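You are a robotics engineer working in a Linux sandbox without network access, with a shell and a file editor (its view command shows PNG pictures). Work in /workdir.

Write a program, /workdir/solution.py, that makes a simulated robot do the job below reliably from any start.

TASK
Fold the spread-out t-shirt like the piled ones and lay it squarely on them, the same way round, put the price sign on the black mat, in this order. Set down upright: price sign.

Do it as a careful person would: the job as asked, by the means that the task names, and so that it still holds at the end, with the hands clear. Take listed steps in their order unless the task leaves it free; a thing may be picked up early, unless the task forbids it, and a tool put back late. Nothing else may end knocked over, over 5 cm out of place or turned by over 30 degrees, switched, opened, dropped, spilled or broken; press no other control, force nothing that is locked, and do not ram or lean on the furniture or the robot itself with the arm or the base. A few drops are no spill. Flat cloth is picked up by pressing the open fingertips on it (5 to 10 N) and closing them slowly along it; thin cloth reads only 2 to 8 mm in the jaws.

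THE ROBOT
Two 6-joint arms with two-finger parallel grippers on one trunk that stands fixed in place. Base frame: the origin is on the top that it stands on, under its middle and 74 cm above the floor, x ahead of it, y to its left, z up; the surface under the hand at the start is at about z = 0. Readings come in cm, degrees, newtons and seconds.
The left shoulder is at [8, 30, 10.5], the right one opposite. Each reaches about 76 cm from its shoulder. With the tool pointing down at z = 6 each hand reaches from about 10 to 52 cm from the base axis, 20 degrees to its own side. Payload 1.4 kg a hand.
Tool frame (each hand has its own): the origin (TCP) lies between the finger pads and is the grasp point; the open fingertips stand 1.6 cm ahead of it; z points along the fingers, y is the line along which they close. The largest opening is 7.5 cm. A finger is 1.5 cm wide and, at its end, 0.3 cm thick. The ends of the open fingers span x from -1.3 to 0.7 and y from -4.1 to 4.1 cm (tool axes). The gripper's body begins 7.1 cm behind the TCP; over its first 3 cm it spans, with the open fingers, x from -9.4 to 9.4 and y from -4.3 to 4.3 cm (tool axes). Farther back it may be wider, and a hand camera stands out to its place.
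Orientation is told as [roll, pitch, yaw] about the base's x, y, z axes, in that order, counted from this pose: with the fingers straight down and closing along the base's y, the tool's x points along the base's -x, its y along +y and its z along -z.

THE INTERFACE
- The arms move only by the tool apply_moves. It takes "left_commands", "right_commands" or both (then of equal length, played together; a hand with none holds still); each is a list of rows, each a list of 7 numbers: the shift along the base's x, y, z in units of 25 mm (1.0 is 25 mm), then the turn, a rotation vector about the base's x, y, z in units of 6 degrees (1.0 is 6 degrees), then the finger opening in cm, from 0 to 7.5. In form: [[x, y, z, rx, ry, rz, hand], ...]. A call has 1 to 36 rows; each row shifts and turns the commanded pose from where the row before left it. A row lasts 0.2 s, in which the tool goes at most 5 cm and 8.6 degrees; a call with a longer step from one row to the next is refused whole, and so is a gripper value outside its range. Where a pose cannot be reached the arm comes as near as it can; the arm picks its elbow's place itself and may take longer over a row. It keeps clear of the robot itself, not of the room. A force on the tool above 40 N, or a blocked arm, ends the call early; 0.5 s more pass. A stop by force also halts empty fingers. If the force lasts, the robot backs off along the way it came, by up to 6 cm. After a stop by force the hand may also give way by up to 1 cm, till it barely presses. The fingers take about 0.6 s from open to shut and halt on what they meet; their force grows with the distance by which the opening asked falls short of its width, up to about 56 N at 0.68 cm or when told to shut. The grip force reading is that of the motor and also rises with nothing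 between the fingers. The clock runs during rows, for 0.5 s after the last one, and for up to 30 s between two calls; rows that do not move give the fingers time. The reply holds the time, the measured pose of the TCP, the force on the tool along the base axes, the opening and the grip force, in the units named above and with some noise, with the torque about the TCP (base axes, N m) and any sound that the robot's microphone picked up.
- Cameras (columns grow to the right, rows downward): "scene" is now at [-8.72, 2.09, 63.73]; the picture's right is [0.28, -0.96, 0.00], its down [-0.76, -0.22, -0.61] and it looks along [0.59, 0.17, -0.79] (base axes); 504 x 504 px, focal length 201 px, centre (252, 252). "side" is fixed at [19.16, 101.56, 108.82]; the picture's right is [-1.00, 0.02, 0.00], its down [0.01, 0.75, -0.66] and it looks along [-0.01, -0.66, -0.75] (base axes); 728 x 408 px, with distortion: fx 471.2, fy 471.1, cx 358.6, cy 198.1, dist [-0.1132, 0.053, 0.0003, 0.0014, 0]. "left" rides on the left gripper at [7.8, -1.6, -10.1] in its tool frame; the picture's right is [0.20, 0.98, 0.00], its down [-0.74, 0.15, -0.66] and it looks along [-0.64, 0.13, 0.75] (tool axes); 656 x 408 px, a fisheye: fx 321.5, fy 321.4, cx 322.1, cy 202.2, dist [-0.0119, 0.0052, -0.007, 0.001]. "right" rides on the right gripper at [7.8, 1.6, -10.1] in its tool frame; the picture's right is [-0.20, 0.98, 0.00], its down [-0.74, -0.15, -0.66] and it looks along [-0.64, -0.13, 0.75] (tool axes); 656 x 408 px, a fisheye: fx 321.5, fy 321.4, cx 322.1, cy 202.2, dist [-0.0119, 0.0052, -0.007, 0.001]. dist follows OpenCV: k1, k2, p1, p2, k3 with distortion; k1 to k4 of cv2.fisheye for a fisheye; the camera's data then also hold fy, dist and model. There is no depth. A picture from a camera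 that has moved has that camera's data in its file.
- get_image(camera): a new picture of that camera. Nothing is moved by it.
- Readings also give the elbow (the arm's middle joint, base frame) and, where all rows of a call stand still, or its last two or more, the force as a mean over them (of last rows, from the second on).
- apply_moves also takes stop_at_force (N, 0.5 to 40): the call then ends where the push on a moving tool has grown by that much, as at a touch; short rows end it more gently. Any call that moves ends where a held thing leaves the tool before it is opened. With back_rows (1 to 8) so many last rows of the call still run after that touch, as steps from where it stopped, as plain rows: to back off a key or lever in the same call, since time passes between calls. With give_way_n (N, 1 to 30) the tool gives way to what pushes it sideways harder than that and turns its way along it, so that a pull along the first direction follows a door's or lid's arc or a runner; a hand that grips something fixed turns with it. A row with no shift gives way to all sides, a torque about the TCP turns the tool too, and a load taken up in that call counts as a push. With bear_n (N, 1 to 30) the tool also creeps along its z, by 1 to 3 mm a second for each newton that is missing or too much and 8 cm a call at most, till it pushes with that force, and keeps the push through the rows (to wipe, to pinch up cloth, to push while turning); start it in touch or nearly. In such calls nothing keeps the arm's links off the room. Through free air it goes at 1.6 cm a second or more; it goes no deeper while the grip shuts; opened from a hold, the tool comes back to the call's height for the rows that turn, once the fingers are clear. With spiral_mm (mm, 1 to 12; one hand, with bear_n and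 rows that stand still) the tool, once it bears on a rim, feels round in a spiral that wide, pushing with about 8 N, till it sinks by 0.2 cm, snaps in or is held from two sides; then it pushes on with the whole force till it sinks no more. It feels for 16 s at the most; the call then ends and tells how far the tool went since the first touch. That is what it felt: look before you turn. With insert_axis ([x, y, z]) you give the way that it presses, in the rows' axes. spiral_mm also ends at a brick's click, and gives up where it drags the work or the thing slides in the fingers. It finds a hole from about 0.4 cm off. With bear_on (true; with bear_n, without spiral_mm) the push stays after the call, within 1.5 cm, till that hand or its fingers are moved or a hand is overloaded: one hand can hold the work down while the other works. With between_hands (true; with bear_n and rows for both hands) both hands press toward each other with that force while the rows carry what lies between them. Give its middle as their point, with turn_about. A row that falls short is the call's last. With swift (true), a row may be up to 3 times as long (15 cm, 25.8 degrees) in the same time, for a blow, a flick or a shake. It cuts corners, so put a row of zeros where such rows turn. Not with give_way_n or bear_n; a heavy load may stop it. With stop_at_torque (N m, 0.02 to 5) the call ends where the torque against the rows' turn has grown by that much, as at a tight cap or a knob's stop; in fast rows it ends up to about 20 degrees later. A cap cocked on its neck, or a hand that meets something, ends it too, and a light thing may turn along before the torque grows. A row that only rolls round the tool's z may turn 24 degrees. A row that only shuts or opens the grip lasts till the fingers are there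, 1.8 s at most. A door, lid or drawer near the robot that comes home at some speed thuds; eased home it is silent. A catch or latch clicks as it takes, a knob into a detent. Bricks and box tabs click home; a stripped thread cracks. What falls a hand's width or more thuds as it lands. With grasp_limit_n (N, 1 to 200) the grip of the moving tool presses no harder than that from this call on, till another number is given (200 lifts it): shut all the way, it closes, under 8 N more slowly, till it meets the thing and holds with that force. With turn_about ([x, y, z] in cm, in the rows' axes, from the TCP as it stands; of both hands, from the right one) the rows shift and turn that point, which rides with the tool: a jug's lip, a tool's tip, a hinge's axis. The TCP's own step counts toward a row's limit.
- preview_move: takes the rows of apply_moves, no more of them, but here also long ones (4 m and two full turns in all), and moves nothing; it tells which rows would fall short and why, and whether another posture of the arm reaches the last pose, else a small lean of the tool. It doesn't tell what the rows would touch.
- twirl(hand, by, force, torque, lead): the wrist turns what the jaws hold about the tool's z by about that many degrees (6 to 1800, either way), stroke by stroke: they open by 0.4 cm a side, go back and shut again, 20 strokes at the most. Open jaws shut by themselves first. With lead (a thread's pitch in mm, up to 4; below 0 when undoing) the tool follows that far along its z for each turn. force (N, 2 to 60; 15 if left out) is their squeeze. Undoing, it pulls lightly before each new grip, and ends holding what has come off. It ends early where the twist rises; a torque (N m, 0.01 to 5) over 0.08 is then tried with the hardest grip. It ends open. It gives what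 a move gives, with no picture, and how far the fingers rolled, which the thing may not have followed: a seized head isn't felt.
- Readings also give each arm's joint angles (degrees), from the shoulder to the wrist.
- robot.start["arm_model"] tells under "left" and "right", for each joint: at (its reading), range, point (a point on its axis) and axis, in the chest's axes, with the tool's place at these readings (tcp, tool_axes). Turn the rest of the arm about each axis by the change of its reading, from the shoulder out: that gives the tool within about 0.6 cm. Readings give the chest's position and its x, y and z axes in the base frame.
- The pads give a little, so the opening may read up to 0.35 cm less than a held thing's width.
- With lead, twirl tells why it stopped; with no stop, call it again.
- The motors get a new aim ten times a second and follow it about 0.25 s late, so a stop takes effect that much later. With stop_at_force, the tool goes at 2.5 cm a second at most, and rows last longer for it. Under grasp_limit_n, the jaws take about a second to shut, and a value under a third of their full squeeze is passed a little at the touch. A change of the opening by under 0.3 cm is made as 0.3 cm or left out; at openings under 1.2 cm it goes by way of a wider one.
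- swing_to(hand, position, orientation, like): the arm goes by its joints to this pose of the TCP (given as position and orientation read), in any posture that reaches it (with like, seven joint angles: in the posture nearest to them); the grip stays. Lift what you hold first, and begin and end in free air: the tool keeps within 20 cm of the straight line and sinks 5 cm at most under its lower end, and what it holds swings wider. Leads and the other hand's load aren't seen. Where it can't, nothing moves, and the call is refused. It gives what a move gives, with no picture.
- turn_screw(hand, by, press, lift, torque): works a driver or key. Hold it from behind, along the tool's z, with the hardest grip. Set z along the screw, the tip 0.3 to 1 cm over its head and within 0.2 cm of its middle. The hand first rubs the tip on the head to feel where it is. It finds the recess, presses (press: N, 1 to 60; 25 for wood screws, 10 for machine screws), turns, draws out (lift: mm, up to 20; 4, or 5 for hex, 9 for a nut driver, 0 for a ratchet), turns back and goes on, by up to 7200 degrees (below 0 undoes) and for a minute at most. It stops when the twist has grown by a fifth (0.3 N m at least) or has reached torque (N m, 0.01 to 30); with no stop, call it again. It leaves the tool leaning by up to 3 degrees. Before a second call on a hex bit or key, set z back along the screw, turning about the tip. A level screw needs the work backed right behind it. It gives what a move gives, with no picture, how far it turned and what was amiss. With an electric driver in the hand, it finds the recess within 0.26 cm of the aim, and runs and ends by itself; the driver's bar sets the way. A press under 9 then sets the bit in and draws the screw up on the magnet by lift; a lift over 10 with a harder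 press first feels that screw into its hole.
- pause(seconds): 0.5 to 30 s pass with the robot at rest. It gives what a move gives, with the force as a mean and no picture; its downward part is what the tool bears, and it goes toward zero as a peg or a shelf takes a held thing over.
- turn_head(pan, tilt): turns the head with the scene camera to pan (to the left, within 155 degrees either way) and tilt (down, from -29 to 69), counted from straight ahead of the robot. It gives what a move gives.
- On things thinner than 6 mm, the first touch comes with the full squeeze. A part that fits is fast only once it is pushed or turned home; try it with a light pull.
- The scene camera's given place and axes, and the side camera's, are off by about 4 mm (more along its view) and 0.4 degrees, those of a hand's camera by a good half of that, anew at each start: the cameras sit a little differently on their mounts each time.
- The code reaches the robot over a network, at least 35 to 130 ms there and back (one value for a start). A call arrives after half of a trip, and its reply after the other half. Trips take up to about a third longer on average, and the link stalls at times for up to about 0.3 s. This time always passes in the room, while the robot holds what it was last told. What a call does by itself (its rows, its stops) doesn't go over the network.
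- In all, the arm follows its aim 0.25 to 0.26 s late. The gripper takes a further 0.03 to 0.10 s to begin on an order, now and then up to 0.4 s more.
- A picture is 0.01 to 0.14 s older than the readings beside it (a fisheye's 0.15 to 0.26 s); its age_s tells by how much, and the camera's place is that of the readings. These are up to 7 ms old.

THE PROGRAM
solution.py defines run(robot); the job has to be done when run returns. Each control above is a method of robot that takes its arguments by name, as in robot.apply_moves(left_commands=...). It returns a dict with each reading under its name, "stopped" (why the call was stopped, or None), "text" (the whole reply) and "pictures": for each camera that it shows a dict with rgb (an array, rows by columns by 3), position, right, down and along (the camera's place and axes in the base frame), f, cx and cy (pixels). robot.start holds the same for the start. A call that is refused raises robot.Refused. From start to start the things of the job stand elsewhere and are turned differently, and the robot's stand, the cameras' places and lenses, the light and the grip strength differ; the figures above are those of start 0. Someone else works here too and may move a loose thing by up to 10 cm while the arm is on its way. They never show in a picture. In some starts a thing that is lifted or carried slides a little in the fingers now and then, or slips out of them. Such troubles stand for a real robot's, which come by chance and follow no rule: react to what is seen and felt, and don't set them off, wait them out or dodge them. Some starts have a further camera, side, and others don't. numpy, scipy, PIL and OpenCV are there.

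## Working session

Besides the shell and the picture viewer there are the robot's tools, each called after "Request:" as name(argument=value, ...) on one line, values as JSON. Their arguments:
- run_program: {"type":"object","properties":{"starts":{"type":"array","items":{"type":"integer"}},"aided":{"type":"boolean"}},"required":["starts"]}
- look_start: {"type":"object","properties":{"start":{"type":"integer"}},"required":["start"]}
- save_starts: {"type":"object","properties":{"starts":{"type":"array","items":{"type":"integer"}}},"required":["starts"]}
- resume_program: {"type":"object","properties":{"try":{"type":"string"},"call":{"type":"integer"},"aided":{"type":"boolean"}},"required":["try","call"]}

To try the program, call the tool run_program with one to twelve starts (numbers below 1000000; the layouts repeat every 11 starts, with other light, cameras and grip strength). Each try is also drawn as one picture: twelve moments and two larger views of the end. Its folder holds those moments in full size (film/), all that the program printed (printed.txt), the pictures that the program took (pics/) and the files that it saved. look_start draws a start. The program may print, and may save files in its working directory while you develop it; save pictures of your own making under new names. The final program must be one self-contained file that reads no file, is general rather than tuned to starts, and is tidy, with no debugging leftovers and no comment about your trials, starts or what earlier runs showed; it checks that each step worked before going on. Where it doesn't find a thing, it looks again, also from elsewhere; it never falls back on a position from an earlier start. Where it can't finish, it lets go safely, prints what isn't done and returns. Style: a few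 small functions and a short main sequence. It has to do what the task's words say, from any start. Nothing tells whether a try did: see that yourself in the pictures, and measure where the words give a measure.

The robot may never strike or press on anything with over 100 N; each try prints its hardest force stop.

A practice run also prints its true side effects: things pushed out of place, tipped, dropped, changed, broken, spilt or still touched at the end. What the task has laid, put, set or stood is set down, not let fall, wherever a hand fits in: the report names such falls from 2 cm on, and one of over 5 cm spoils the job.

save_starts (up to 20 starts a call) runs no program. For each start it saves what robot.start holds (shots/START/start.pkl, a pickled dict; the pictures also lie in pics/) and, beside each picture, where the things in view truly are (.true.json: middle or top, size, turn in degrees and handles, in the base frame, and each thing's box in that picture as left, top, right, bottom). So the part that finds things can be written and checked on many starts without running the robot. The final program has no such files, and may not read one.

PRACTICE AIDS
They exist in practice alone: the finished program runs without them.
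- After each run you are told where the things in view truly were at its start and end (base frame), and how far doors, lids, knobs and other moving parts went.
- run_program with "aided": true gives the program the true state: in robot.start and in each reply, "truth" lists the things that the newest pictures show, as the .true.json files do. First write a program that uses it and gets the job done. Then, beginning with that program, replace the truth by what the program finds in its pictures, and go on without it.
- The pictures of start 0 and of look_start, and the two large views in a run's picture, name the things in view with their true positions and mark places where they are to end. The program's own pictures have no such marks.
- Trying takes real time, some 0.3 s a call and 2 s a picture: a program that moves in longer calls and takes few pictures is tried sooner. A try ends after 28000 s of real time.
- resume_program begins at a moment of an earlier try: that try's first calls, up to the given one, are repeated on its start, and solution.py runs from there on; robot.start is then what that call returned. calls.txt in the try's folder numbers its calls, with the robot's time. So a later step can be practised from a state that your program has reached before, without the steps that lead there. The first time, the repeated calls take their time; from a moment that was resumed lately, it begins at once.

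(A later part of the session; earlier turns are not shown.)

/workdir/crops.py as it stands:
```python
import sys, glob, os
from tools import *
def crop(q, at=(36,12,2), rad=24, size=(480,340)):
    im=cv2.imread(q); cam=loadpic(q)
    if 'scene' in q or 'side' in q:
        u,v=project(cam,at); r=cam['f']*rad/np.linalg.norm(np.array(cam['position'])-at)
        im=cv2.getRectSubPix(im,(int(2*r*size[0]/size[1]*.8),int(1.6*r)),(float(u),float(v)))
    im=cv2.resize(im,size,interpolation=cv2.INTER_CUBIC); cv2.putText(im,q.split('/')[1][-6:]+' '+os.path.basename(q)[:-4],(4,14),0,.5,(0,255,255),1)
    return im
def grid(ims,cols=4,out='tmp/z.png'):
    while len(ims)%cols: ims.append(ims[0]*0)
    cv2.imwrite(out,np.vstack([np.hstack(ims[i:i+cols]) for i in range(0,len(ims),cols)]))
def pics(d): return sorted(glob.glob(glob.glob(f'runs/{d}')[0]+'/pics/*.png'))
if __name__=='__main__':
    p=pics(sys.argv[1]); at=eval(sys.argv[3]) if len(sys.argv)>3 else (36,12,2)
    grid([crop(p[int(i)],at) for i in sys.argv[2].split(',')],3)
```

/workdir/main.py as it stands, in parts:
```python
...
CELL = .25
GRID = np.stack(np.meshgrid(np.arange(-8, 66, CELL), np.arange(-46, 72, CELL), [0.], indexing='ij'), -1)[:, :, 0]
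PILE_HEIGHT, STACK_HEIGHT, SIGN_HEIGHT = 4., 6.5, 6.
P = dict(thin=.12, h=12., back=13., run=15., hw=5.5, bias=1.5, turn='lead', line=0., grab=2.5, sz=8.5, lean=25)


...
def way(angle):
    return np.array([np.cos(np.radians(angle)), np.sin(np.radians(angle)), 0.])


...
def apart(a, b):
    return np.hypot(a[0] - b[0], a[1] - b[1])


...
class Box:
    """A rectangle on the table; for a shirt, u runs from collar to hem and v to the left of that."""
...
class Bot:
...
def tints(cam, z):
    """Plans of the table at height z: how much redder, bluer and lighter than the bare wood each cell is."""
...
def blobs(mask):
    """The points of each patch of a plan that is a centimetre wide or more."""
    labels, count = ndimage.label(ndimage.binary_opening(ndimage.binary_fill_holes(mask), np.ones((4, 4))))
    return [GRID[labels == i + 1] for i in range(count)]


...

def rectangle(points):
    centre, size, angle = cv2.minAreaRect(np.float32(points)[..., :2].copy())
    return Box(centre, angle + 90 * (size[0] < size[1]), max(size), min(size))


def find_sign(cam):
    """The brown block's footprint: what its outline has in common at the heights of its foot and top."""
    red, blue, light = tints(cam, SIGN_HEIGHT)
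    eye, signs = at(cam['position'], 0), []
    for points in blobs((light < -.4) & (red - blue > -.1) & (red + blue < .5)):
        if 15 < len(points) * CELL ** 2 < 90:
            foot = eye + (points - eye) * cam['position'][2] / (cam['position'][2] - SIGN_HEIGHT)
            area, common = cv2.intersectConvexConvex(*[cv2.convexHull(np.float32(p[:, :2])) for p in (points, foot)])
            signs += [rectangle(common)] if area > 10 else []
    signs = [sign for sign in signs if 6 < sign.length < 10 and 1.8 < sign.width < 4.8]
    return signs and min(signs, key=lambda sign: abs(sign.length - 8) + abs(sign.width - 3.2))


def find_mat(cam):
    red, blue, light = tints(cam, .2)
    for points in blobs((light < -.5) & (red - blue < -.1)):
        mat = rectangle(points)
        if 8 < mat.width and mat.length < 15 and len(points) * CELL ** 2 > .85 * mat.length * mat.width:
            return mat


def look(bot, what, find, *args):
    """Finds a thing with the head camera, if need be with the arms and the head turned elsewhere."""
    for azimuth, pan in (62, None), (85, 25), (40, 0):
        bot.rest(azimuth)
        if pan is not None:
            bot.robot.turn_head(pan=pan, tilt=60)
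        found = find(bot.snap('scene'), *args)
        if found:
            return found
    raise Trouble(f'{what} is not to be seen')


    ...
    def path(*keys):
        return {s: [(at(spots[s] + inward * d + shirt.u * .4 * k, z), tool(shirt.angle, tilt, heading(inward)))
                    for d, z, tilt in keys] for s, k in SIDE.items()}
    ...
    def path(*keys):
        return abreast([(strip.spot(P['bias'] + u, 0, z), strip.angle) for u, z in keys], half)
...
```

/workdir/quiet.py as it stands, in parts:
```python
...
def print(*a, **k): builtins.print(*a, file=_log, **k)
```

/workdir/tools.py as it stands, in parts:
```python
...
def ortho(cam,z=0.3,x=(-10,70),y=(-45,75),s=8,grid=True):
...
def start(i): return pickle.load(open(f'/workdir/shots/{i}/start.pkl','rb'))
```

View /workdir/tmp/z.png

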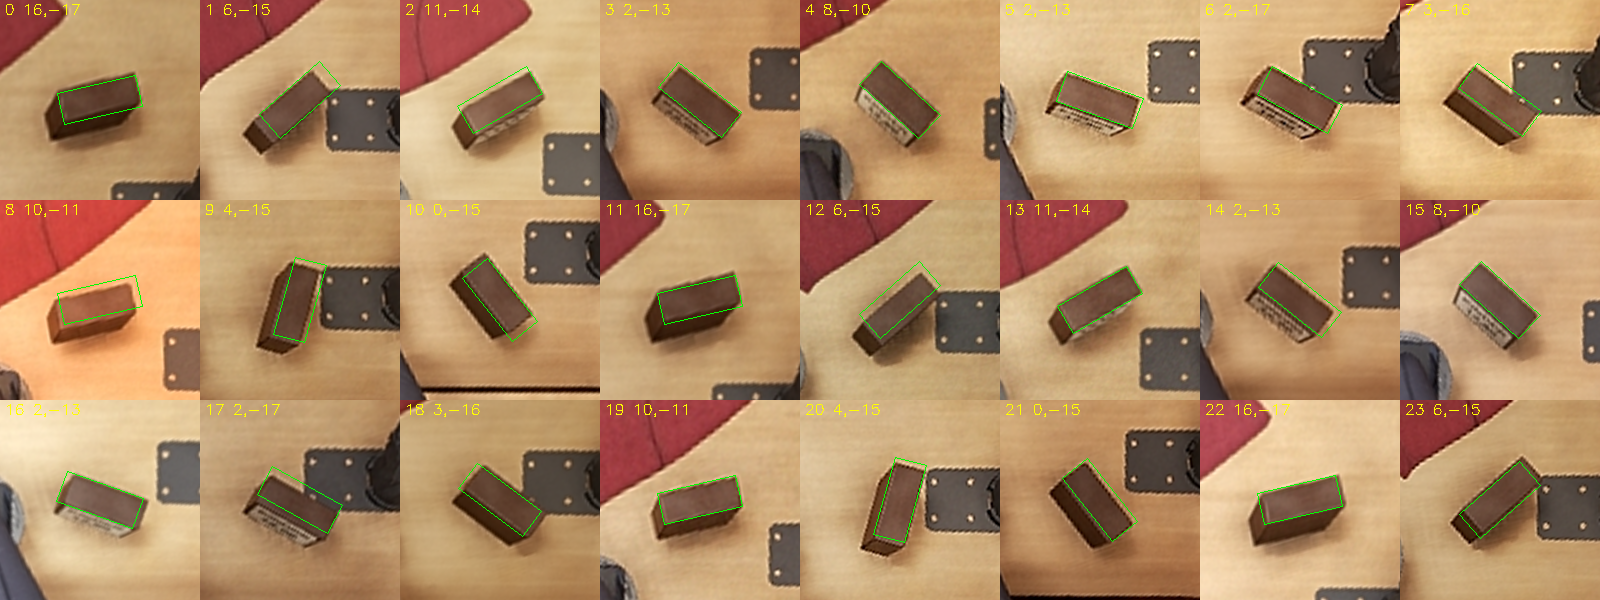

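```bash
cd /workdir && python3 - <<'EOF'
import re
s=open('main.py').read()
a=s.index('def find_sign(cam):'); b=s.index('def find_mat(cam):')
new='''def top_face(points, eye, angle):
    """The sign's top at this angle in the far corner of an outline, and the share of it that the outline fills."""
    axes = np.array([way(angle), way(angle + 90)])
    axes *= np.sign(axes @ (points.mean(0) - eye))[:, None]
    local = points @ axes.T
    middle = np.percentile(local, 99, axis=0) + CELL - SIGN_TOP / 2
    return (abs(local - middle) < SIGN_TOP / 2).all(1).sum() * CELL ** 2 / SIGN_TOP.prod(), Box(middle @ axes, angle)


def find_sign(cam):
    red, blue, light = tints(cam, SIGN_HEIGHT)
    brown = (light < -.45) & (abs(red + blue - .31) < .19) & (abs(red - blue - .09) < .18)
    fits = [top_face(points, cam['position'], angle) for points in blobs(brown) for angle in range(0, 180, 2)
            if 18 < len(points) * CELL ** 2 < 75]
    share, sign = max(fits, key=lambda fit: fit[0], default=(0, None))
    print('   sign share %.2f' % share)
    return share > .72 and sign


'''
s=s[:a]+new+s[b:]
s=s.replace("PILE_HEIGHT, STACK_HEIGHT, SIGN_HEIGHT = 4., 6.5, 6.\n","PILE_HEIGHT, STACK_HEIGHT, SIGN_HEIGHT = 4., 6.5, 6.\nSIGN_TOP = np.array([8., 3.2])\n")
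open('main.py','w').write(s)
EOF
cat > tmp/sg2.py <<'EOF'
import sys,glob,json,time; sys.path.insert(0,'/workdir')
from main import *
from tools import loadpic,start,ortho
np.set_printoptions(precision=2,suppress=True,linewidth=200)
S=[]
for s in range(0,60):
    cam=start(s)['pictures']['scene']; T={}
    for f in glob.glob(f'shots/{s}/pics/*.true.json'):
        for t in json.load(open(f))['things']: T[t['name']]=t
    t=T['price sign']; c=t['centre']
    red, blue, light = tints(cam, SIGN_HEIGHT)
    brown = (light < -.45) & (abs(red + blue - .31) < .19) & (abs(red - blue - .09) < .18)
    out=[]
    for p in blobs(brown):
        A=len(p)*CELL**2
        if A>10:
            sh,b=max((top_face(p,cam['position'],a) for a in range(0,180,2)),key=lambda f:f[0])
            ok=apart(b.centre,c)<3
            if ok: S.append([*(b.centre-c)[:2],(b.angle-t['yaw']+90)%180-90,sh,A])
            if (not ok and A<100 and sh>.5): out.append(f'FP {b.centre[:2]} A{A:.0f} sh{sh:.2f}')
            if ok and (sh<.85 or abs(S[-1][2])>5): out.append(f'weak {np.array(S[-1])}')
    if out: print(s,*out)
S=np.array(S); print(len(S),S.mean(0),S.std(0),S.min(0),S.max(0))
EOF
python3 tmp/sg2.py
```

```text
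0 weak [ 0.05  0.49 -9.    0.6  15.44] FP [34.89 45.06] A75 sh0.94 FP [40.65 58.73] A19 sh0.59 FP [61.45 52.32] A82 sh0.82 FP [57.25  4.15] A13 sh0.51 FP [64.37 27.7 ] A94 sh0.61 FP [59.89 70.7 ] A26 sh0.77 FP [61.96 14.9 ] A22 sh0.62 FP [ 62.03 -14.08] A16 sh0.58 FP [ 61.64 -25.09] A37 sh0.85 FP [64.4  37.72] A48 sh0.87
1 weak [-0.81  0.98 -1.    0.81 20.75] FP [34.79 45.43] A84 sh0.91 FP [56.75  3.9 ] A14 sh0.55 FP [64.36 38.46] A70 sh0.89 FP [ 62.05 -25.76] A57 sh0.90 FP [ 61.98 -14.67] A49 sh0.71 FP [64.42 53.25] A98 sh0.93 FP [57.85 67.69] A16 sh0.53 FP [61.99  9.17] A17 sh0.55
2 FP [30.27 70.16] A100 sh0.85
3 weak [-0.3   0.09  0.    0.85 22.31] FP [21.15 35.78] A15 sh0.60 FP [36.66 43.66] A18 sh0.66 FP [43.84 47.77] A23 sh0.70 FP [42.13 55.98] A13 sh0.51 FP [62.14 55.59] A57 sh0.90 FP [56.93  3.46] A24 sh0.53 FP [ 62.07 -14.77] A58 sh0.84 FP [62.32 67.73] A30 sh0.70 FP [61.98  9.19] A17 sh0.54 FP [64.27  1.72] A22 sh0.60 FP [ 63.12 -24.17] A23 sh0.61
4 weak [ 0.08 -0.09 -3.    0.82 21.31] FP [38.17 46.57] A48 sh0.72 FP [64.41  6.91] A79 sh0.76 FP [ 63.58 -12.16] A77 sh0.93 FP [58.  -5.4] A14 sh0.54 FP [62.54 59.19] A23 sh0.71
5 weak [-0.16  0.53 -4.    0.73 18.69] FP [21.98 66.98] A29 sh0.79 FP [42.26 68.51] A36 sh0.64 FP [40.87 60.99] A72 sh0.76 FP [ 61.75 -44.52] A51 sh0.82 FP [61.95 44.88] A22 sh0.50 FP [ 62.13 -40.85] A21 sh0.59
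6 weak [ 0.67  0.82 11.    0.7  20.38] FP [  5.92 -33.67] A85 sh0.75 FP [ 7.92 32.71] A17 sh0.60 FP [26.55 70.16] A91 sh0.81 FP [37.85 46.62] A94 sh0.93 FP [44.25 68.74] A58 sh0.79 FP [45.46 61.8 ] A35 sh0.80 FP [64.29 37.58] A97 sh0.75 FP [ 62.06 -44.7 ] A52 sh0.65 FP [ 62.18 -25.86] A49 sh0.90 FP [62.63 69.09] A20 sh0.64
7 weak [-0.14  0.54  3.    0.77 19.81] FP [35.95 46.1 ] A15 sh0.51 FP [ 62.03 -25.03] A44 sh0.89 FP [ 62.03 -40.48] A18 sh0.64 FP [64.43 38.28] A33 sh0.70
8 FP [ 7.3  33.31] A80 sh0.84 FP [16.52 46.15] A25 sh0.70 FP [53.01 67.31] A35 sh0.76 FP [60.64 31.58] A36 sh0.73 FP [57.39 70.53] A23 sh0.78
9 weak [-0.76  0.75 -2.    0.76 19.38] FP [36.23 45.45] A86 sh0.93 FP [64.34 37.41] A96 sh0.75 FP [ 56.75 -44.65] A15 sh0.57 FP [61.42 51.01] A86 sh0.92 FP [61.81 26.47] A57 sh0.82 FP [ 62.19 -25.59] A48 sh0.87 FP [ 60.22 -14.74] A24 sh0.77 FP [61.84 20.41] A35 sh0.70 FP [ 62.08 -41.04] A22 sh0.76
10 weak [ 0.38  0.3  -4.    0.76 19.56] FP [38.16 44.89] A82 sh0.93 FP [57.68 33.89] A25 sh0.62 FP [64.45 49.01] A70 sh0.92 FP [ 60.65 -14.84] A44 sh0.91 FP [ 62.17 -25.39] A46 sh0.89 FP [62.04 38.62] A27 sh0.70 FP [63.05 56.23] A17 sh0.64
11 weak [ 0.11  0.27 -5.    0.72 18.44] FP [41.52 48.68] A96 sh0.67 FP [62.   58.55] A51 sh0.88 FP [64.43 51.24] A84 sh0.93 FP [64.29  2.24] A59 sh0.77 FP [ 61.71 -14.34] A72 sh0.85 FP [ 62.16 -24.9 ] A47 sh0.90 FP [61.56 68.38] A17 sh0.57 FP [62.28 39.54] A30 sh0.69 FP [62.26 10.22] A15 sh0.52
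12 weak [-1.06  0.05 -3.    0.79 20.12] FP [34.12 43.52] A84 sh0.92 FP [62.39 58.06] A54 sh0.80 FP [56.47 33.55] A30 sh0.65 FP [62.24 38.38] A31 sh0.76
13 weak [-0.11  0.11 -4.    0.8  20.5 ] FP [42.09 45.78] A15 sh0.51 FP [56.47 53.51] A19 sh0.61 FP [64.3  35.68] A58 sh0.89 FP [61.43 49.99] A68 sh0.85 FP [64.46 25.93] A96 sh0.60 FP [ 61.95 -15.4 ] A34 sh0.81 FP [ 62.62 -24.32] A21 sh0.69 FP [62.56 55.95] A18 sh0.72
14 FP [  6.85 -45.03] A27 sh0.53 weak [-0.    0.81 -4.    0.76 19.38] FP [ 59.4  -14.67] A40 sh0.84 FP [63.04  2.97] A30 sh0.55 FP [57.49 32.12] A18 sh0.65 FP [62.42 50.32] A85 sh0.92 FP [ 62.17 -25.56] A54 sh0.90 FP [62.05 38.38] A36 sh0.84
15 FP [34.82 44.69] A77 sh0.89 FP [ 57.02 -37.29] A26 sh0.83 FP [ 61.93 -25.11] A42 sh0.82 FP [64.46 38.07] A40 sh0.78
16 weak [-0.19 -0.41 -2.    0.81 20.75] FP [45.45 49.34] A33 sh0.66 FP [60.82 55.94] A41 sh0.87 FP [55.75 31.15] A16 sh0.57 FP [ 60.94 -15.46] A44 sh0.83 FP [57.72 66.27] A14 sh0.51 FP [ 60.15 -23.7 ] A22 sh0.73 FP [62.14 37.69] A34 sh0.83
17 weak [-0.55  0.45  5.    0.81 21.44] FP [36.11 45.21] A91 sh0.76 FP [53.72 52.56] A70 sh0.89 FP [63.79  2.73] A47 sh0.65 FP [ 62.16 -14.52] A85 sh0.84 FP [56.69  8.32] A18 sh0.57 FP [62.06 38.  ] A41 sh0.83 FP [62.64 56.8 ] A22 sh0.79 FP [62.   8.9] A20 sh0.60
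18 weak [ 0.08 -0.65  5.    0.81 21.75] FP [36.74 45.9 ] A95 sh0.94 FP [41.12 50.48] A13 sh0.52 FP [64.44 37.3 ] A66 sh0.90 FP [64.44 51.24] A76 sh0.84 FP [61.51 13.77] A17 sh0.53 FP [61.49 25.7 ] A72 sh0.67 FP [ 58.71 -14.91] A14 sh0.56 FP [61.76 69.  ] A18 sh0.59 FP [ 64.36 -24.98] A20 sh0.56
19 weak [-0.23  0.14 -5.    0.77 19.81] FP [35.13 44.84] A69 sh0.93 FP [59.53 32.9 ] A22 sh0.60 FP [62.25 26.63] A56 sh0.84 FP [61.55 14.59] A23 sh0.64 FP [61.9  20.41] A47 sh0.84 FP [ 61.19 -14.97] A37 sh0.86 FP [ 62.28 -25.59] A36 sh0.80
20 weak [-0.8   0.19 -2.    0.79 20.12] FP [  8.29 -32.72] A40 sh0.50 FP [21.92 38.07] A24 sh0.83 FP [45.61 61.74] A35 sh0.80 FP [57.17 34.44] A25 sh0.70 FP [57.25 46.4 ] A13 sh0.52 FP [ 62.22 -26.17] A54 sh0.89 FP [ 62.09 -42.26] A21 sh0.65 FP [64.34 37.72] A44 sh0.88 FP [61.88 68.72] A16 sh0.51
21 weak [-0.19  0.47 -2.    0.81 20.62] FP [37.4  45.09] A25 sh0.75 FP [ 62.39 -12.61] A72 sh0.91 FP [64.43 50.23] A85 sh0.93 FP [63.82  1.43] A45 sh0.75 FP [62.12 38.04] A31 sh0.78 FP [ 63.51 -24.56] A22 sh0.66 FP [62.15  9.26] A19 sh0.56
22 weak [-0.16 -0.16 -5.    0.76 19.38] FP [47.45 51.14] A38 sh0.75 FP [62.09  2.98] A38 sh0.83 FP [57.1  33.37] A18 sh0.58 FP [ 61.2  -16.98] A61 sh0.82 FP [61.67 50.2 ] A73 sh0.90 FP [ 61.82 -26.4 ] A44 sh0.88 FP [62.1  57.45] A25 sh0.75 FP [61.25 69.88] A14 sh0.52 FP [64.49 37.29] A25 sh0.66 FP [62.25  8.66] A17 sh0.52
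23 weak [ 0.42 -0.11 -1.    0.84 21.44] FP [43.53 61.  ] A16 sh0.56 FP [62.15 53.71] A66 sh0.86 FP [59.41 35.35] A23 sh0.66 FP [ 61.59 -15.53] A26 sh0.68 FP [62.47 60.81] A32 sh0.85 FP [64.46 39.01] A22 sh0.83
24 weak [ 0.06  0.55  0.    0.81 20.75] FP [56.23 31.94] A17 sh0.59 FP [64.43 50.23] A87 sh0.94 FP [ 62.21 -25.07] A46 sh0.91 FP [58.77 66.14] A14 sh0.52 FP [62.29 36.99] A26 sh0.74
25 weak [-0.43  0.   -2.    0.75 19.19] FP [43.38 58.49] A23 sh0.73 FP [60.34 49.36] A62 sh0.70 FP [ 60.5  -14.75] A35 sh0.82 FP [ 62.29 -25.81] A49 sh0.85 FP [62.62 19.81] A31 sh0.73 FP [61.74 66.96] A27 sh0.72
26 weak [-0.1   0.33  1.    0.82 21.19] FP [20.37 36.87] A19 sh0.73 FP [34.94 45.37] A46 sh0.91 FP [37.77 59.32] A17 sh0.53 FP [60.53 14.63] A21 sh0.62 FP [ 60.5  -14.51] A35 sh0.83 FP [ 62.22 -25.3 ] A44 sh0.84 FP [56.69 67.85] A18 sh0.57
27 weak [-0.19  0.   -6.    0.74 19.  ] FP [  6.22 -34.22] A29 sh0.52 FP [26.66 69.68] A47 sh0.81 FP [33.75 70.4 ] A13 sh0.51 FP [40.42 61.11] A44 sh0.81 FP [43.24 68.26] A18 sh0.53 FP [ 64.43 -41.63] A46 sh0.59 FP [64.26 31.5 ] A57 sh0.78 FP [59.77 70.41] A25 sh0.82 FP [ 61.6 -25.9] A36 sh0.85
28 FP [ 61.66 -44.55] A29 sh0.75
29 weak [ 0.03  0.03  9.    0.8  22.44] FP [34.69 45.76] A27 sh0.83 FP [40.06 58.49] A19 sh0.66 FP [62.88 47.47] A38 sh0.57 FP [57.67 57.29] A18 sh0.62 FP [58.44 24.5 ] A17 sh0.66 FP [ 62.26 -23.14] A41 sh0.89 FP [62.04 40.29] A30 sh0.81 FP [ 62.26 -41.19] A17 sh0.63
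30 weak [-0.47  0.58 -3.    0.8  20.38] FP [33.12 44.99] A73 sh0.83 FP [61.97 59.49] A36 sh0.75 FP [58.74 69.18] A31 sh0.73 FP [56.   31.87] A17 sh0.55 FP [58.78  3.85] A17 sh0.59 FP [ 61.92 -14.76] A50 sh0.90 FP [ 64.38 -23.78] A20 sh0.61
31 weak [-0.43 -0.67  0.    0.8  20.56] FP [  9.72 -32.3 ] A20 sh0.62 FP [38.65 46.05] A41 sh0.84 FP [45.29 60.85] A31 sh0.83 FP [58.25 22.9 ] A13 sh0.51 FP [62.39 51.15] A63 sh0.91 FP [ 61.79 -26.81] A44 sh0.90
32 weak [-0.28  0.   -2.    0.82 20.94] FP [19.77 36.21] A16 sh0.64 FP [35.52 44.69] A27 sh0.82 FP [57.05 32.18] A17 sh0.66 FP [58.47  3.67] A16 sh0.61 FP [ 62.26 -25.88] A49 sh0.89 FP [ 63.45 -12.69] A56 sh0.88 FP [64.43  1.24] A15 sh0.53
33 weak [ 0.33  0.03 -5.    0.63 16.06] FP [22.25 36.51] A15 sh0.58 FP [40.68 47.51] A50 sh0.77 FP [59.03 32.57] A15 sh0.59 FP [61.64 52.09] A68 sh0.83 FP [ 60.35 -23.65] A23 sh0.69 FP [62.01 13.59] A17 sh0.54 FP [61.76 25.24] A63 sh0.66 FP [ 61.97 -16.23] A42 sh0.81 FP [62.42 58.84] A23 sh0.79 FP [61.79 69.2 ] A18 sh0.64 FP [62.16 38.9 ] A28 sh0.68
34 weak [-0.09  0.13 -3.    0.76 19.56] FP [35.1  45.19] A15 sh0.52 FP [61.79 51.39] A76 sh0.91 FP [61.76 26.13] A36 sh0.62 FP [ 61.97 -15.26] A18 sh0.58 FP [62.02 18.25] A26 sh0.66 FP [62.69 38.2 ] A22 sh0.73 FP [ 62.91 -24.08] A24 sh0.72
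35 weak [-0.44  0.44 -4.    0.73 18.69] FP [35.55 44.59] A41 sh0.89 FP [61.53 51.24] A77 sh0.88 FP [61.14 24.23] A24 sh0.74 FP [61.88 20.79] A21 sh0.61 FP [ 61.99 -14.03] A16 sh0.55 FP [64.48 36.73] A41 sh0.76 FP [64.46 27.29] A16 sh0.53
36 FP [40.46 46.79] A14 sh0.54 FP [ 63.07 -23.91] A25 sh0.62 FP [58.99 32.39] A26 sh0.59 FP [64.45 50.46] A62 sh0.91
37 weak [-0.35 -0.39 -5.    0.73 18.81] FP [35.58 45.99] A42 sh0.87 FP [60.25 13.76] A16 sh0.51 FP [ 62.92 -24.4 ] A43 sh0.84
38 FP [35.49 44.36] A68 sh0.84 FP [55.3  31.51] A14 sh0.50
39 weak [ 0.11  0.08  3.    0.73 18.94] FP [36.77 44.59] A86 sh0.93 FP [42.27 59.9 ] A28 sh0.75 FP [62.71 33.17] A65 sh0.75 FP [62.69 44.91] A27 sh0.58 FP [ 62.19 -26.34] A47 sh0.91 FP [61.99 70.43] A31 sh0.81 FP [62.15 38.81] A16 sh0.57
40 weak [-0.25 -0.23  1.    0.81 20.94] FP [36.14 45.58] A73 sh0.89 FP [42.55 60.63] A23 sh0.77 FP [ 62.22 -25.98] A51 sh0.90 FP [59.45 23.68] A22 sh0.74 FP [57.53 34.18] A26 sh0.73 FP [61.78 51.33] A73 sh0.91 FP [62.41 19.36] A25 sh0.72 FP [60.23 68.39] A20 sh0.65 FP [ 62.14 -42.1 ] A21 sh0.66 FP [62.28 26.26] A13 sh0.50 FP [63.52 37.64] A28 sh0.71
41 weak [-0.56  0.06 -5.    0.73 18.62] FP [33.85 43.51] A33 sh0.82 FP [37.24 57.63] A17 sh0.59 FP [ 61.96 -42.37] A46 sh0.86 FP [ 57.23 -44.67] A17 sh0.59 FP [59.88 48.42] A21 sh0.67 FP [64.46 41.15] A36 sh0.60
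42 weak [-0.69 -0.06  0.    0.81 20.81] FP [37.57 46.96] A82 sh0.76 FP [55.59 34.73] A22 sh0.56 FP [ 56.06 -38.36] A21 sh0.52 FP [63.48  3.35] A36 sh0.60 FP [63.43 57.78] A46 sh0.82 FP [ 61.31 -15.55] A89 sh0.83 FP [62.14 39.45] A37 sh0.86 FP [61.98  9.8 ] A20 sh0.62 FP [ 63.33 -24.01] A19 sh0.64
43 weak [-0.32 -0.25 -4.    0.75 19.12] FP [36.49 44.07] A91 sh0.94 FP [62.34 50.32] A91 sh0.93 FP [62.43 18.53] A70 sh0.80 FP [ 60.24 -15.75] A34 sh0.80 FP [61.81 25.77] A19 sh0.60 FP [64.46 35.9 ] A40 sh0.80 FP [ 61.9  -42.32] A15 sh0.60
44 FP [  9.46 -30.44] A29 sh0.73 FP [20.91 36.3 ] A15 sh0.58 FP [34.99 43.8 ] A37 sh0.90 FP [41.   56.93] A24 sh0.73 FP [64.27 31.26] A90 sh0.84 FP [61.97 20.38] A42 sh0.84 FP [61.76 70.3 ] A49 sh0.72 FP [ 62.87 -23.6 ] A27 sh0.69
45 weak [-0.02 -0.11 -3.    0.79 20.19] FP [35.42 45.  ] A91 sh0.92 FP [41.28 58.71] A20 sh0.65 FP [63.49 38.05] A66 sh0.82 FP [64.42 51.97] A90 sh0.92 FP [ 61.12 -15.37] A38 sh0.81 FP [ 62.29 -24.5 ] A31 sh0.76
46 weak [-0.94 -0.67 -2.    0.79 20.25] FP [37.5  45.15] A47 sh0.71 FP [58.83  3.59] A28 sh0.60 FP [ 61.92 -15.55] A50 sh0.86 FP [ 62.15 -26.01] A43 sh0.90 FP [62.11 57.7 ] A31 sh0.84
47 weak [ 0.66  0.44 -2.    0.8  20.75] FP [  7.82 -26.87] A13 sh0.52 FP [37.74 43.75] A34 sh0.88 FP [59.75 31.6 ] A20 sh0.68 FP [62.41 49.4 ] A46 sh0.66 FP [ 62.27 -25.88] A46 sh0.86 FP [ 61.98 -15.68] A34 sh0.79 FP [61.97 14.96] A20 sh0.55 FP [62.04 26.87] A95 sh0.80 FP [63.02 68.08] A32 sh0.69 FP [63.28 35.71] A24 sh0.65 FP [62.5  54.75] A14 sh0.53
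48 weak [ 0.1  -0.36 -3.    0.81 20.69] FP [21.94 37.43] A19 sh0.70 FP [40.29 48.04] A65 sh0.80 FP [59.22 50.86] A71 sh0.71 FP [61.9  27.58] A50 sh0.68 FP [ 62.26 -26.15] A47 sh0.88 FP [ 58.47 -14.79] A15 sh0.58 FP [61.91 19.87] A38 sh0.82 FP [62.26 38.41] A30 sh0.87 FP [61.   56.72] A14 sh0.54
49 weak [-0.04  0.79 -6.    0.7  17.88] FP [55.89 31.08] A16 sh0.53 FP [61.91 51.46] A71 sh0.94 FP [ 62.27 -24.84] A31 sh0.87 FP [62.13 35.89] A16 sh0.63
50 weak [-0.18  0.48  3.    0.73 19.44] FP [  8.55 -30.84] A39 sh0.67 FP [36.72 44.23] A19 sh0.71 FP [45.6  69.18] A27 sh0.70 FP [43.84 58.85] A30 sh0.83 FP [56.81 47.51] A27 sh0.65 FP [ 62.22 -26.42] A54 sh0.91 FP [60.55 69.59] A22 sh0.73 FP [ 62.   -41.89] A27 sh0.77
51 weak [ 0.24  0.25  1.    0.8  20.44] FP [22.33 38.62] A24 sh0.80 FP [39.67 48.21] A61 sh0.64 FP [62.48 54.21] A93 sh0.92 FP [64.1  38.13] A54 sh0.86 FP [ 61.16 -15.05] A42 sh0.89 FP [ 62.08 -25.28] A40 sh0.89 FP [64.04  3.2 ] A14 sh0.51
52 weak [-0.48  0.61 -3.    0.81 20.75] FP [35.35 46.12] A80 sh0.93 FP [58.51  4.1 ] A19 sh0.72 FP [ 61.5  -14.87] A47 sh0.84 FP [ 63.03 -23.99] A32 sh0.80 FP [62.29 40.03] A31 sh0.79
53 weak [-0.26  0.76 -2.    0.75 19.19] FP [  6.56 -34.72] A76 sh0.77 FP [36.08 44.81] A39 sh0.87 FP [41.62 60.12] A41 sh0.83 FP [ 58.55 -44.85] A29 sh0.78 FP [64.37 32.15] A76 sh0.87 FP [61.76 70.47] A46 sh0.85 FP [58.5 24.4] A13 sh0.50 FP [ 62.28 -25.16] A43 sh0.90 FP [62.1  44.55] A21 sh0.70 FP [62.25 39.61] A14 sh0.55 FP [ 62.29 -40.7 ] A26 sh0.75
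54 weak [ 0.17  0.4  -2.    0.76 19.38] FP [45.29 49.54] A26 sh0.64 FP [42.64 57.77] A17 sh0.67 FP [57.7  32.57] A19 sh0.68 FP [58.66 49.19] A46 sh0.81 FP [59.02 23.58] A20 sh0.71 FP [61.86 27.92] A32 sh0.70 FP [62.26 57.69] A41 sh0.79 FP [ 61.02 -15.18] A26 sh0.78 FP [ 62.24 -25.72] A46 sh0.89 FP [61.49 70.49] A26 sh0.81 FP [62.43 19.27] A26 sh0.71 FP [61.98 38.87] A34 sh0.76
55 weak [ 0.02 -0.04 -5.    0.66 17.  ] FP [36.75 45.7 ] A19 sh0.73 FP [62.44 53.4 ] A89 sh0.87 FP [60.43 23.91] A23 sh0.73 FP [ 62.18 -25.86] A48 sh0.90 FP [61.93 20.11] A37 sh0.83 FP [ 62.2  -14.05] A26 sh0.71 FP [64.02 37.72] A36 sh0.77
56 weak [ 0.02  0.9  -5.    0.73 18.75] FP [35.79 45.26] A69 sh0.94 FP [41.98 59.79] A31 sh0.81 FP [ 61.85 -43.69] A24 sh0.59 FP [61.6  26.32] A82 sh0.68 FP [61.99 40.16] A64 sh0.75 FP [61.74 51.85] A66 sh0.73 FP [62.02 15.03] A20 sh0.52 FP [60.02 69.16] A31 sh0.81 FP [ 62.24 -24.92] A33 sh0.87
57 weak [-0.42  0.09 -2.    0.82 21.12] FP [42.45 57.56] A18 sh0.59 FP [61.02 13.86] A24 sh0.65 FP [ 60.94 -15.42] A40 sh0.87 FP [ 62.31 -26.04] A31 sh0.85 FP [60.56 70.25] A23 sh0.58
58 weak [-0.47  0.12  0.    0.81 20.81] FP [19.02 36.1 ] A14 sh0.56 FP [62.43 52.45] A99 sh0.93 FP [63.97  2.34] A46 sh0.73 FP [ 61.34 -14.47] A71 sh0.83 FP [ 62.15 -25.22] A43 sh0.83 FP [62.19 39.33] A45 sh0.88 FP [61.98  9.69] A17 sh0.56
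59 weak [ 0.58  0.4  -3.    0.8  20.38] FP [36.65 47.08] A97 sh0.94 FP [56.55 32.86] A15 sh0.51 FP [62.24  4.53] A36 sh0.70 FP [64.4  52.24] A99 sh0.95 FP [ 61.97 -14.65] A57 sh0.91 FP [ 62.21 -24.87] A28 sh0.59 FP [62.25 39.11] A37 sh0.86 FP [63.29 59.48] A24 sh0.78
56 [-0.16  0.19 -1.61  0.78 20.02] [0.37 0.39 3.55 0.05 1.43] [-1.06 -0.67 -9.    0.6  15.44] [ 0.67  0.98 11.    0.87 22.62]
```

```bash
cd /workdir && cat > tmp/sg3.py <<'EOF'
import sys,glob,json,time; sys.path.insert(0,'/workdir')
from main import *
from tools import loadpic,start,ortho
from crops import grid
np.set_printoptions(precision=2,suppress=True,linewidth=200)
S=[];ims=[]
for s in range(0,60):
    cam=start(s)['pictures']['scene']; T={}
    for f in glob.glob(f'shots/{s}/pics/*.true.json'):
        for t in json.load(open(f))['things']: T[t['name']]=t
    t=T['price sign']; c=np.array(t['centre']); b=Box(c,t['yaw'])
    red, blue, light = tints(cam, SIGN_HEIGHT)
    m=(abs((GRID-b.centre)@b.u)<2.8)&(abs((GRID-b.centre)@b.v)<.6)
    S.append([np.median(q[m]) for q in (red,blue,light,red+blue,red-blue)])
    if s<16:
        i,j=int((c[0]+8)/CELL),int((c[1]+46)/CELL)
        row=[]
        for q in ((red+blue+.1)/.8,(red-blue+.4)/.8,(light+1.5)/1.7):
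            q=np.pad(np.nan_to_num(q),40)[i+8:i+72,j+8:j+72][::-1,::-1]
            row.append(cv2.resize(cv2.applyColorMap(np.uint8(np.clip(q,0,1)*255),cv2.COLORMAP_TURBO),(100,100)))
        ims.append(np.vstack(row))
S=np.array(S); print(S.mean(0),S.std(0),S.min(0),S.max(0),sep='\n')
grid(ims,16)
EOF
python3 tmp/sg3.py
```

```text
[ 0.18  0.02 -0.84  0.2   0.16]
[0.03 0.03 0.07 0.02 0.06]
[ 0.11 -0.05 -0.99  0.15  0.02]
[ 0.27  0.1  -0.7   0.24  0.31]
```

View /workdir/tmp/z.png

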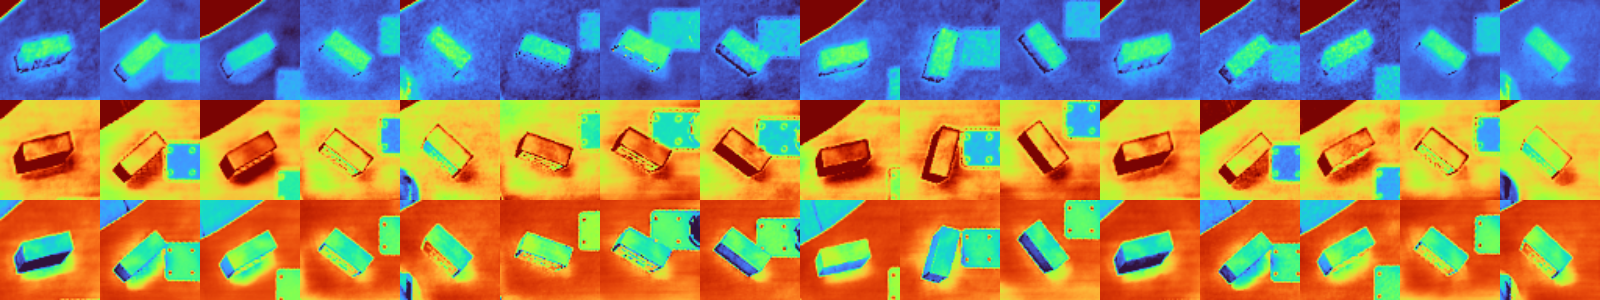

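```bash
cd /workdir && cat > tmp/sg2.py <<'EOF'
import sys,glob,json,time; sys.path.insert(0,'/workdir')
from main import *
from tools import loadpic,start,ortho
np.set_printoptions(precision=2,suppress=True,linewidth=200)
S=[];FP=[]
for s in range(0,60):
    cam=start(s)['pictures']['scene']; T={}
    for f in glob.glob(f'shots/{s}/pics/*.true.json'):
        for t in json.load(open(f))['things']: T[t['name']]=t
    t=T['price sign']; c=t['centre']
    red, blue, light = tints(cam, SIGN_HEIGHT)
    brown = (light < -.4) & (abs(red + blue - .25) < .15) & (red - blue > -.06) & (GRID[...,0]<54)
    got=0
    for p in blobs(brown):
        A=len(p)*CELL**2
        if 10<A<60:
            sh,b=max((top_face(p,cam['position'],a) for a in range(0,180,2)),key=lambda f:f[0])
            iou=sh*25.6/(A+25.6-sh*25.6)
            r=rectangle(p)
            ok=apart(b.centre,c)<3
            if ok: got=1; S.append([*(b.centre-c)[:2],(b.angle-t['yaw']+90)%180-90,iou,A,*(r.centre-c)[:2],(r.angle-t['yaw']+90)%180-90,r.length,r.width,A/r.length/r.width])
            else: FP.append([iou,s,*b.centre[:2],A,r.length,r.width,A/r.length/r.width])
    if not got: print('miss',s)
S=np.array(S); print(len(S),S.mean(0),S.std(0),S.min(0),S.max(0),np.sort(S[:,3])[:6],sep='\n')
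print(np.array(sorted(FP)[::-1][:8]))
EOF
python3 tmp/sg2.py
```

```text
60
[-0.12  0.08  0.45  0.83 23.56 -0.28  0.18  0.46  7.88  3.31  0.91]
[0.37 0.38 2.38 0.03 1.6  0.35 0.37 1.85 0.28 0.28 0.04]
[-1.01 -1.09 -4.    0.73 19.5  -1.11 -0.95 -3.54  7.46  2.61  0.75]
[ 0.73  0.99  7.    0.88 28.06  0.53  0.88  6.04  8.84  4.05  0.98]
[0.73 0.74 0.76 0.76 0.78 0.79]
[[ 0.79 21.   20.97 36.75 22.62  8.88  3.    0.85]
 [ 0.74 14.   21.4  36.57 19.06  7.48  2.74  0.93]
 [ 0.73 40.   42.27 59.12 22.06  7.75  3.5   0.81]
 [ 0.7  52.   10.66 30.46 18.19  7.54  3.28  0.74]
 [ 0.69 40.   10.47 29.67 24.44  9.01  3.64  0.75]
 [ 0.68 36.   39.34 46.46 23.75  9.25  3.26  0.79]
 [ 0.68 37.   41.47 60.   27.5   8.25  4.    0.83]
 [ 0.66 56.   41.36 59.24 26.31  7.69  4.53  0.76]]
```

```bash
cd /workdir && python3 - <<'EOF'
s=open('main.py').read()
a=s.index('def top_face('); b=s.index('def find_mat(cam):')
new='''def rectangles(mask, lengths, widths, fill):
    """The patches of a plan that are rectangles with sizes within the given ranges."""
    for points in blobs(mask):
        centre, size, angle = cv2.minAreaRect(np.float32(points[:, :2]))
        box = Box(centre, angle + 90 * (size[0] < size[1]), max(size), min(size))
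        if (lengths[0] < box.length < lengths[1] and widths[0] < box.width < widths[1]
                and len(points) * CELL ** 2 > fill * box.length * box.width):
            yield box


def find_sign(cam):
    """The sign's brown top face; of several such patches, the one that stands most in the open."""
    red, blue, light = tints(cam, SIGN_HEIGHT)
    brown = (light < -.4) & (abs(red + blue - .25) < .15) & (red - blue > -.06)
    return max(rectangles(brown, (6.8, 9.4), (2.3, 4.4), .7), default=None,
               key=lambda sign: np.mean(light[np.linalg.norm(GRID - sign.centre, axis=2) < 8] > -.3))


def find_mat(cam):
    red, blue, light = tints(cam, .2)
    return next(rectangles((light < -.5) & (red - blue < -.1), (9.5, 14), (8.3, 12), .85), None)


'''
s=s[:a]+new+s[s.index('def look(bot'):]
a=s.index('def rectangle(points):'); b=s.index('def rectangles(')
s=s[:a]+s[b:]
s=s.replace("SIGN_TOP = np.array([8., 3.2])\n","")
open('main.py','w').write(s)
EOF
cat > tmp/sg2.py <<'EOF'
import sys,glob,json,time; sys.path.insert(0,'/workdir')
from main import *
from tools import loadpic,start,ortho
np.set_printoptions(precision=2,suppress=True,linewidth=200)
S=[];PP=[]
for s in range(0,60):
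    cam=start(s)['pictures']['scene']; T={}
    for f in glob.glob(f'shots/{s}/pics/*.true.json'):
        for t in json.load(open(f))['things']: T[t['name']]=t
    t=T['price sign']; c=t['centre']
    r=find_sign(cam)
    if not r or apart(r.centre,c)>2: print('bad',s,r and r.centre); continue
    S.append([*(r.centre-c)[:2],(r.angle-t['yaw']+90)%180-90,r.length,r.width])
S=np.array(S); print(len(S),S.mean(0),S.std(0),S.min(0),S.max(0),sep='\n')
print([ (k,v) for k,v in T.items() if 'pile' in k or 'fold' in k or 'mat' in k])
EOF
python3 tmp/sg2.py; cat runs/018_start5/log.txt | cut -c1-200 | tail -40
```

```text
bad 21 [20.67 36.5   0.  ]
bad 54 [21.45 36.81  0.  ]
bad 57 [21.1  36.92  0.  ]
57
[-0.28  0.17  0.44  7.87  3.3 ]
[0.36 0.38 1.86 0.28 0.29]
[-1.11 -0.95 -3.54  7.46  2.61]
[0.53 0.88 6.04 8.84 4.05]
[('black mat', {'name': 'black mat', 'top': [21.0, 47.0, 0.2], 'size': [11.6, 10.0], 'yaw': 90.0}), ('folded red t-shirt', {'name': 'folded red t-shirt', 'centre': [43.1, 52.9, 1.0], 'size': [18.9, 22.9, 2.1], 'yaw': 89.0, 'tilt': 0, 'foot_top_z': [-0.2, 2.2], 'box': [440, 57, 634, 239]})]
    [43.1, 52.9, 1.0] 89.0 0
hover 82s  |l [24.7 10.   3.6] e[-0.5  0.5  0.1] r[1 2 0] F[-1  1  2] g6.48 |r [36.6  0.5  4.7] e[-0.3 -0.6  1.2] r[-1 -1 -1] F[0 0 2] g6.45
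touch 84s  |l [25.6  8.9  1.2] e[ 0.5 -0.6  0.4] r[0 0 0] F[1 1 3] g6.48 |r [37.2  1.2  1. ] e[0.3 0.2 0.2] r[ 0 -1  0] F[-1  0  2] g6.45
pinch 95s  |l [27.4  7.1  0.3] F[-1  1  9] g0.63 |r [37.7  1.9  0.5] F[2 1 8] g0.63
lift 97s  |l [22.6  3.8 12. ] e[ 0.3 -0.3 -1. ] r[-2  0 -1] F[ 0  4 -3] g0.60 |r [32.8 -3.1 11.7] e[ 0.1  0.3 -1.3] r[ 0 -1  0] F[4 4 4] g0.42
lay 100s  |l [30.7 16.5  2.1] e[-0.4  0.3 -0.9] r[1 1 1] F[ 0 -2  3] g0.60 |r [40.9  7.7  1.9] e[-0.5 -1.1 -1.1] r[-2  1  0] F[-8 -8 -2] g0.42
off 102s  |l [32.7 17.2  9.7] e[ 0.8 -0.2 -1.3] r[ 0 -1  0] F[ 1  0 -3] g2.49 |r [42.3  9.5  9. ] e[-0.  -0.5 -2. ] r[-1  1  0] F[4 3 1] g2.52
away 106s  |l [28.2 41.7 10.7] e[ 0.2 -0.3 -1.3] r[ 0 -1 -1] F[-5 -3 -4] g2.49 |r [ 33.8 -33.   10.5] e[-0.2  0.  -1.5] r[1 0 1] F[-1  0  0] g2.52
<[30.2  5.1] a=51.2 24.9x18.9>
    {'corners': [[30.1, -7.7, 0.5], [43.7, 8.0, 2.1], [31.7, 18.7, 2.5], [15.9, 5.3, 1.5]], 'top_z': 4.3, 'own_corners': [[37.7, 6.9, 0.2], [32.3, 10.6, 0.1], [31.0, 0.8, 0.5], [28.3, 3.0, 0.1]], 'nec
    [44.2, 52.2, 3.1] 91.0 0
    [43.1, 52.9, 1.0] 89.0 0
down 108s  |l [30.9  6.8  2.1] e[-0.6  0.1 -0.4] r[ 0  1 -1] F[ 0 -1  3] g7.50
spin 112s  |l [20.8  9.1  1.4] e[ 1.3 -1.3  0.7] r[-3 -3  1] F[ 4 -3  7] g7.50
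up 113s  |l [20.1 10.   8.7] e[ 0.6 -0.4 -0.3] r[-1 -1  1] F[ 1  0 -3] g7.50
aside 116s  |l [22.1 55.6 14.4] e[0.1 0.6 0.4] r[1 0 0] F[-2 -4 -4] g7.50
    {'corners': [[11.5, -1.2, 0.6], [31.9, 1.2, 0.4], [30.1, 17.7, 2.8], [9.1, 18.3, 0.5]], 'top_z': 3.9, 'own_corners': [[27.2, 4.8, 0.2], [25.2, 11.1, 0.1], [17.8, 4.8, 0.5], [17.2, 8.0, 0.1]], 'nec
    [44.2, 52.2, 3.1] 91.0 0
    [43.1, 52.9, 1.0] 89.0 0
<[19.3  9.1] a=11.1 25.0x20.0>
[array([-0., 16.]), array([-0., 10.]), array([0., 0.]), array([0., 0.]), array([0., 0.]), array([0., 0.]), array([0., 0.]), array([0., 0.]), array([0., 0.]), array([0., 0.])]
over 119s  |l [43.3 64.9  2.4] e[-0.1  0.   1.4] r[ 0 -1 -1] F[-6 -4  0] g7.50
down 121s  |l [43.5 65.1  1.2] F[-1  1  4] g7.50
push 128s  |l [45.6 20.   0.3] e[ 0.1  0.9 -0.6] r[ 1 -1  0] F[-7  3  0] g7.50
off 130s  |l [46.2 23.3 12.8] e[ 0.7  0.2 -0.2] r[1 0 1] F[-2  0 -2] g7.50
away 132s  |l [28.  42.  12.5] e[0.  0.  0.5] r[0 1 3] F[5 2 2] g7.50 |r [ 33.8 -33.   10.6] e[-0.2  0.  -1.4] r[1 0 0] F[-1  0  0] g2.52
    {'corners': [[11.5, -1.2, 0.6], [31.9, 1.2, 0.4], [30.1, 17.7, 2.8], [9.1, 18.3, 0.5]], 'top_z': 3.9, 'own_corners': [[27.2, 4.8, 0.2], [25.2, 11.1, 0.1], [17.8, 4.8, 0.5], [17.2, 8.0, 0.1]], 'nec
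    [46.0, 10.0, 3.1] 91.0 0
    [44.9, 10.2, 1.0] 91.0 0
hover 136s  |l [27.2 19.1  5.8] e[-0.5  0.7  0.8] r[1 2 1] F[0 1 1] g4.50 |r [30.3  2.8  4.6] e[-0.3 -0.8 -0.4] r[-1  0 -1] F[ 0 -1  1] g4.53
touch 137s  |l [28.2 18.2  2.6] e[ 0.5 -0.2  0.3] r[1 0 0] F[0 1 2] g4.50 |r [31.1  4.   2.5] e[0.5 0.4 0.2] r[ 0 -1 -1] F[ 0 -1  2] g4.53
pinch 151s  |l [28.  17.5  0.3] F[-1  2  9] g0.42 |r [31.   4.7  0.9] F[1 1 8] g0.33
drag 155s  |l [39.6 18.7 10.9] e[-0.1  0.2 -0.1] r[1 0 1] F[-7  0 -3] g0.42 |r [39.7  3.  10.5] e[-0.3  0.2 -0.5] r[ 1 -1  1] F[-9 -6 -4] g0.33
drag 158s  |l [55.1 18.1  7.1] e[-0.7  0.1  0.6] r[ 1  0 -1] F[-11   1  -3] g0.42 |r [54.7  2.5  6.1] e[-1.4  0.2 -0.4] r[0 1 0] F[-6 -3 -1] g0.33
off 160s  |l [57.2 18.3 14. ] e[-0.2  0.2 -0.5] r[ 0  1 -1] F[3 0 1] g2.52 |r [56.9  2.4 12.1] e[-0.7  0.  -2.4] r[-1  2  1] F[3 2 0] g2.52
away 163s  |l [28.8 42.3 12. ] e[ 0.8  0.3 -0. ] r[ 0 -1 -1] F[5 2 2] g2.52 |r [ 34.5 -32.7  10.7] e[ 0.5  0.3 -1.3] r[1 0 1] F[6 1 2] g2.52
    {'corners': [[56.4, 0.8, 5.6], [56.8, 17.7, 6.1], [36.7, 21.9, 4.7], [35.0, 2.4, 5.1]], 'top_z': 7.6, 'own_corners': [[37.8, 4.7, 4.6], [37.2, 12.7, 5.5], [41.7, 6.3, 5.5], [40.8, 10.1, 4.7]], 'ne
    [46.4, 10.0, 3.1] 92.0 0
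    [45.0, 10.2, 1.0] 91.0 0
view 167s  |l [39.8 26.7 14.1] e[-0.2  0.7  0.1] r[1 0 2] F[-7  0 -3] g2.52
```

```bash
cd /workdir && sed -i 's/brown = (light < -.4) \& (abs(red + blue - .25) < .15) \& (red - blue > -.06)/brown = (light < -.52) \& (abs(red + blue - .25) < .15) \& (red - blue > -.06)/' main.py && python3 tmp/sg2.py | head -8 | cut -c1-150; cat > tmp/sg4.py <<'EOF'
import sys,glob,json,time; sys.path.insert(0,'/workdir')
from main import *
from tools import loadpic,start,ortho
from crops import grid
ims=[]
for s in (21,54,57,14):
    cam=start(s)['pictures']['scene']
    red, blue, light = tints(cam, SIGN_HEIGHT)
    m=(light < -.52) & (abs(red + blue - .25) < .15) & (red - blue > -.06)
    im=ortho(cam,z=6,x=(-8,66),y=(-46,72),s=4,grid=False)
    im2=im.copy(); im2[m[::-1,::-1]]=(0,255,0)
    ims+=[im,im2]
grid(ims,4)
EOF
python3 tmp/sg4.py
```

```text
bad 1 [20.68 37.41  0.  ]
bad 9 [20.44 36.81  0.  ]
bad 52 [22.38 38.76  0.  ]
57
[-0.24  0.15  0.44  7.88  3.27]
[0.34 0.35 1.67 0.28 0.26]
[-1.14 -0.8  -3.54  7.46  2.61]
[0.53 0.78 6.04 8.84 4.05]
```

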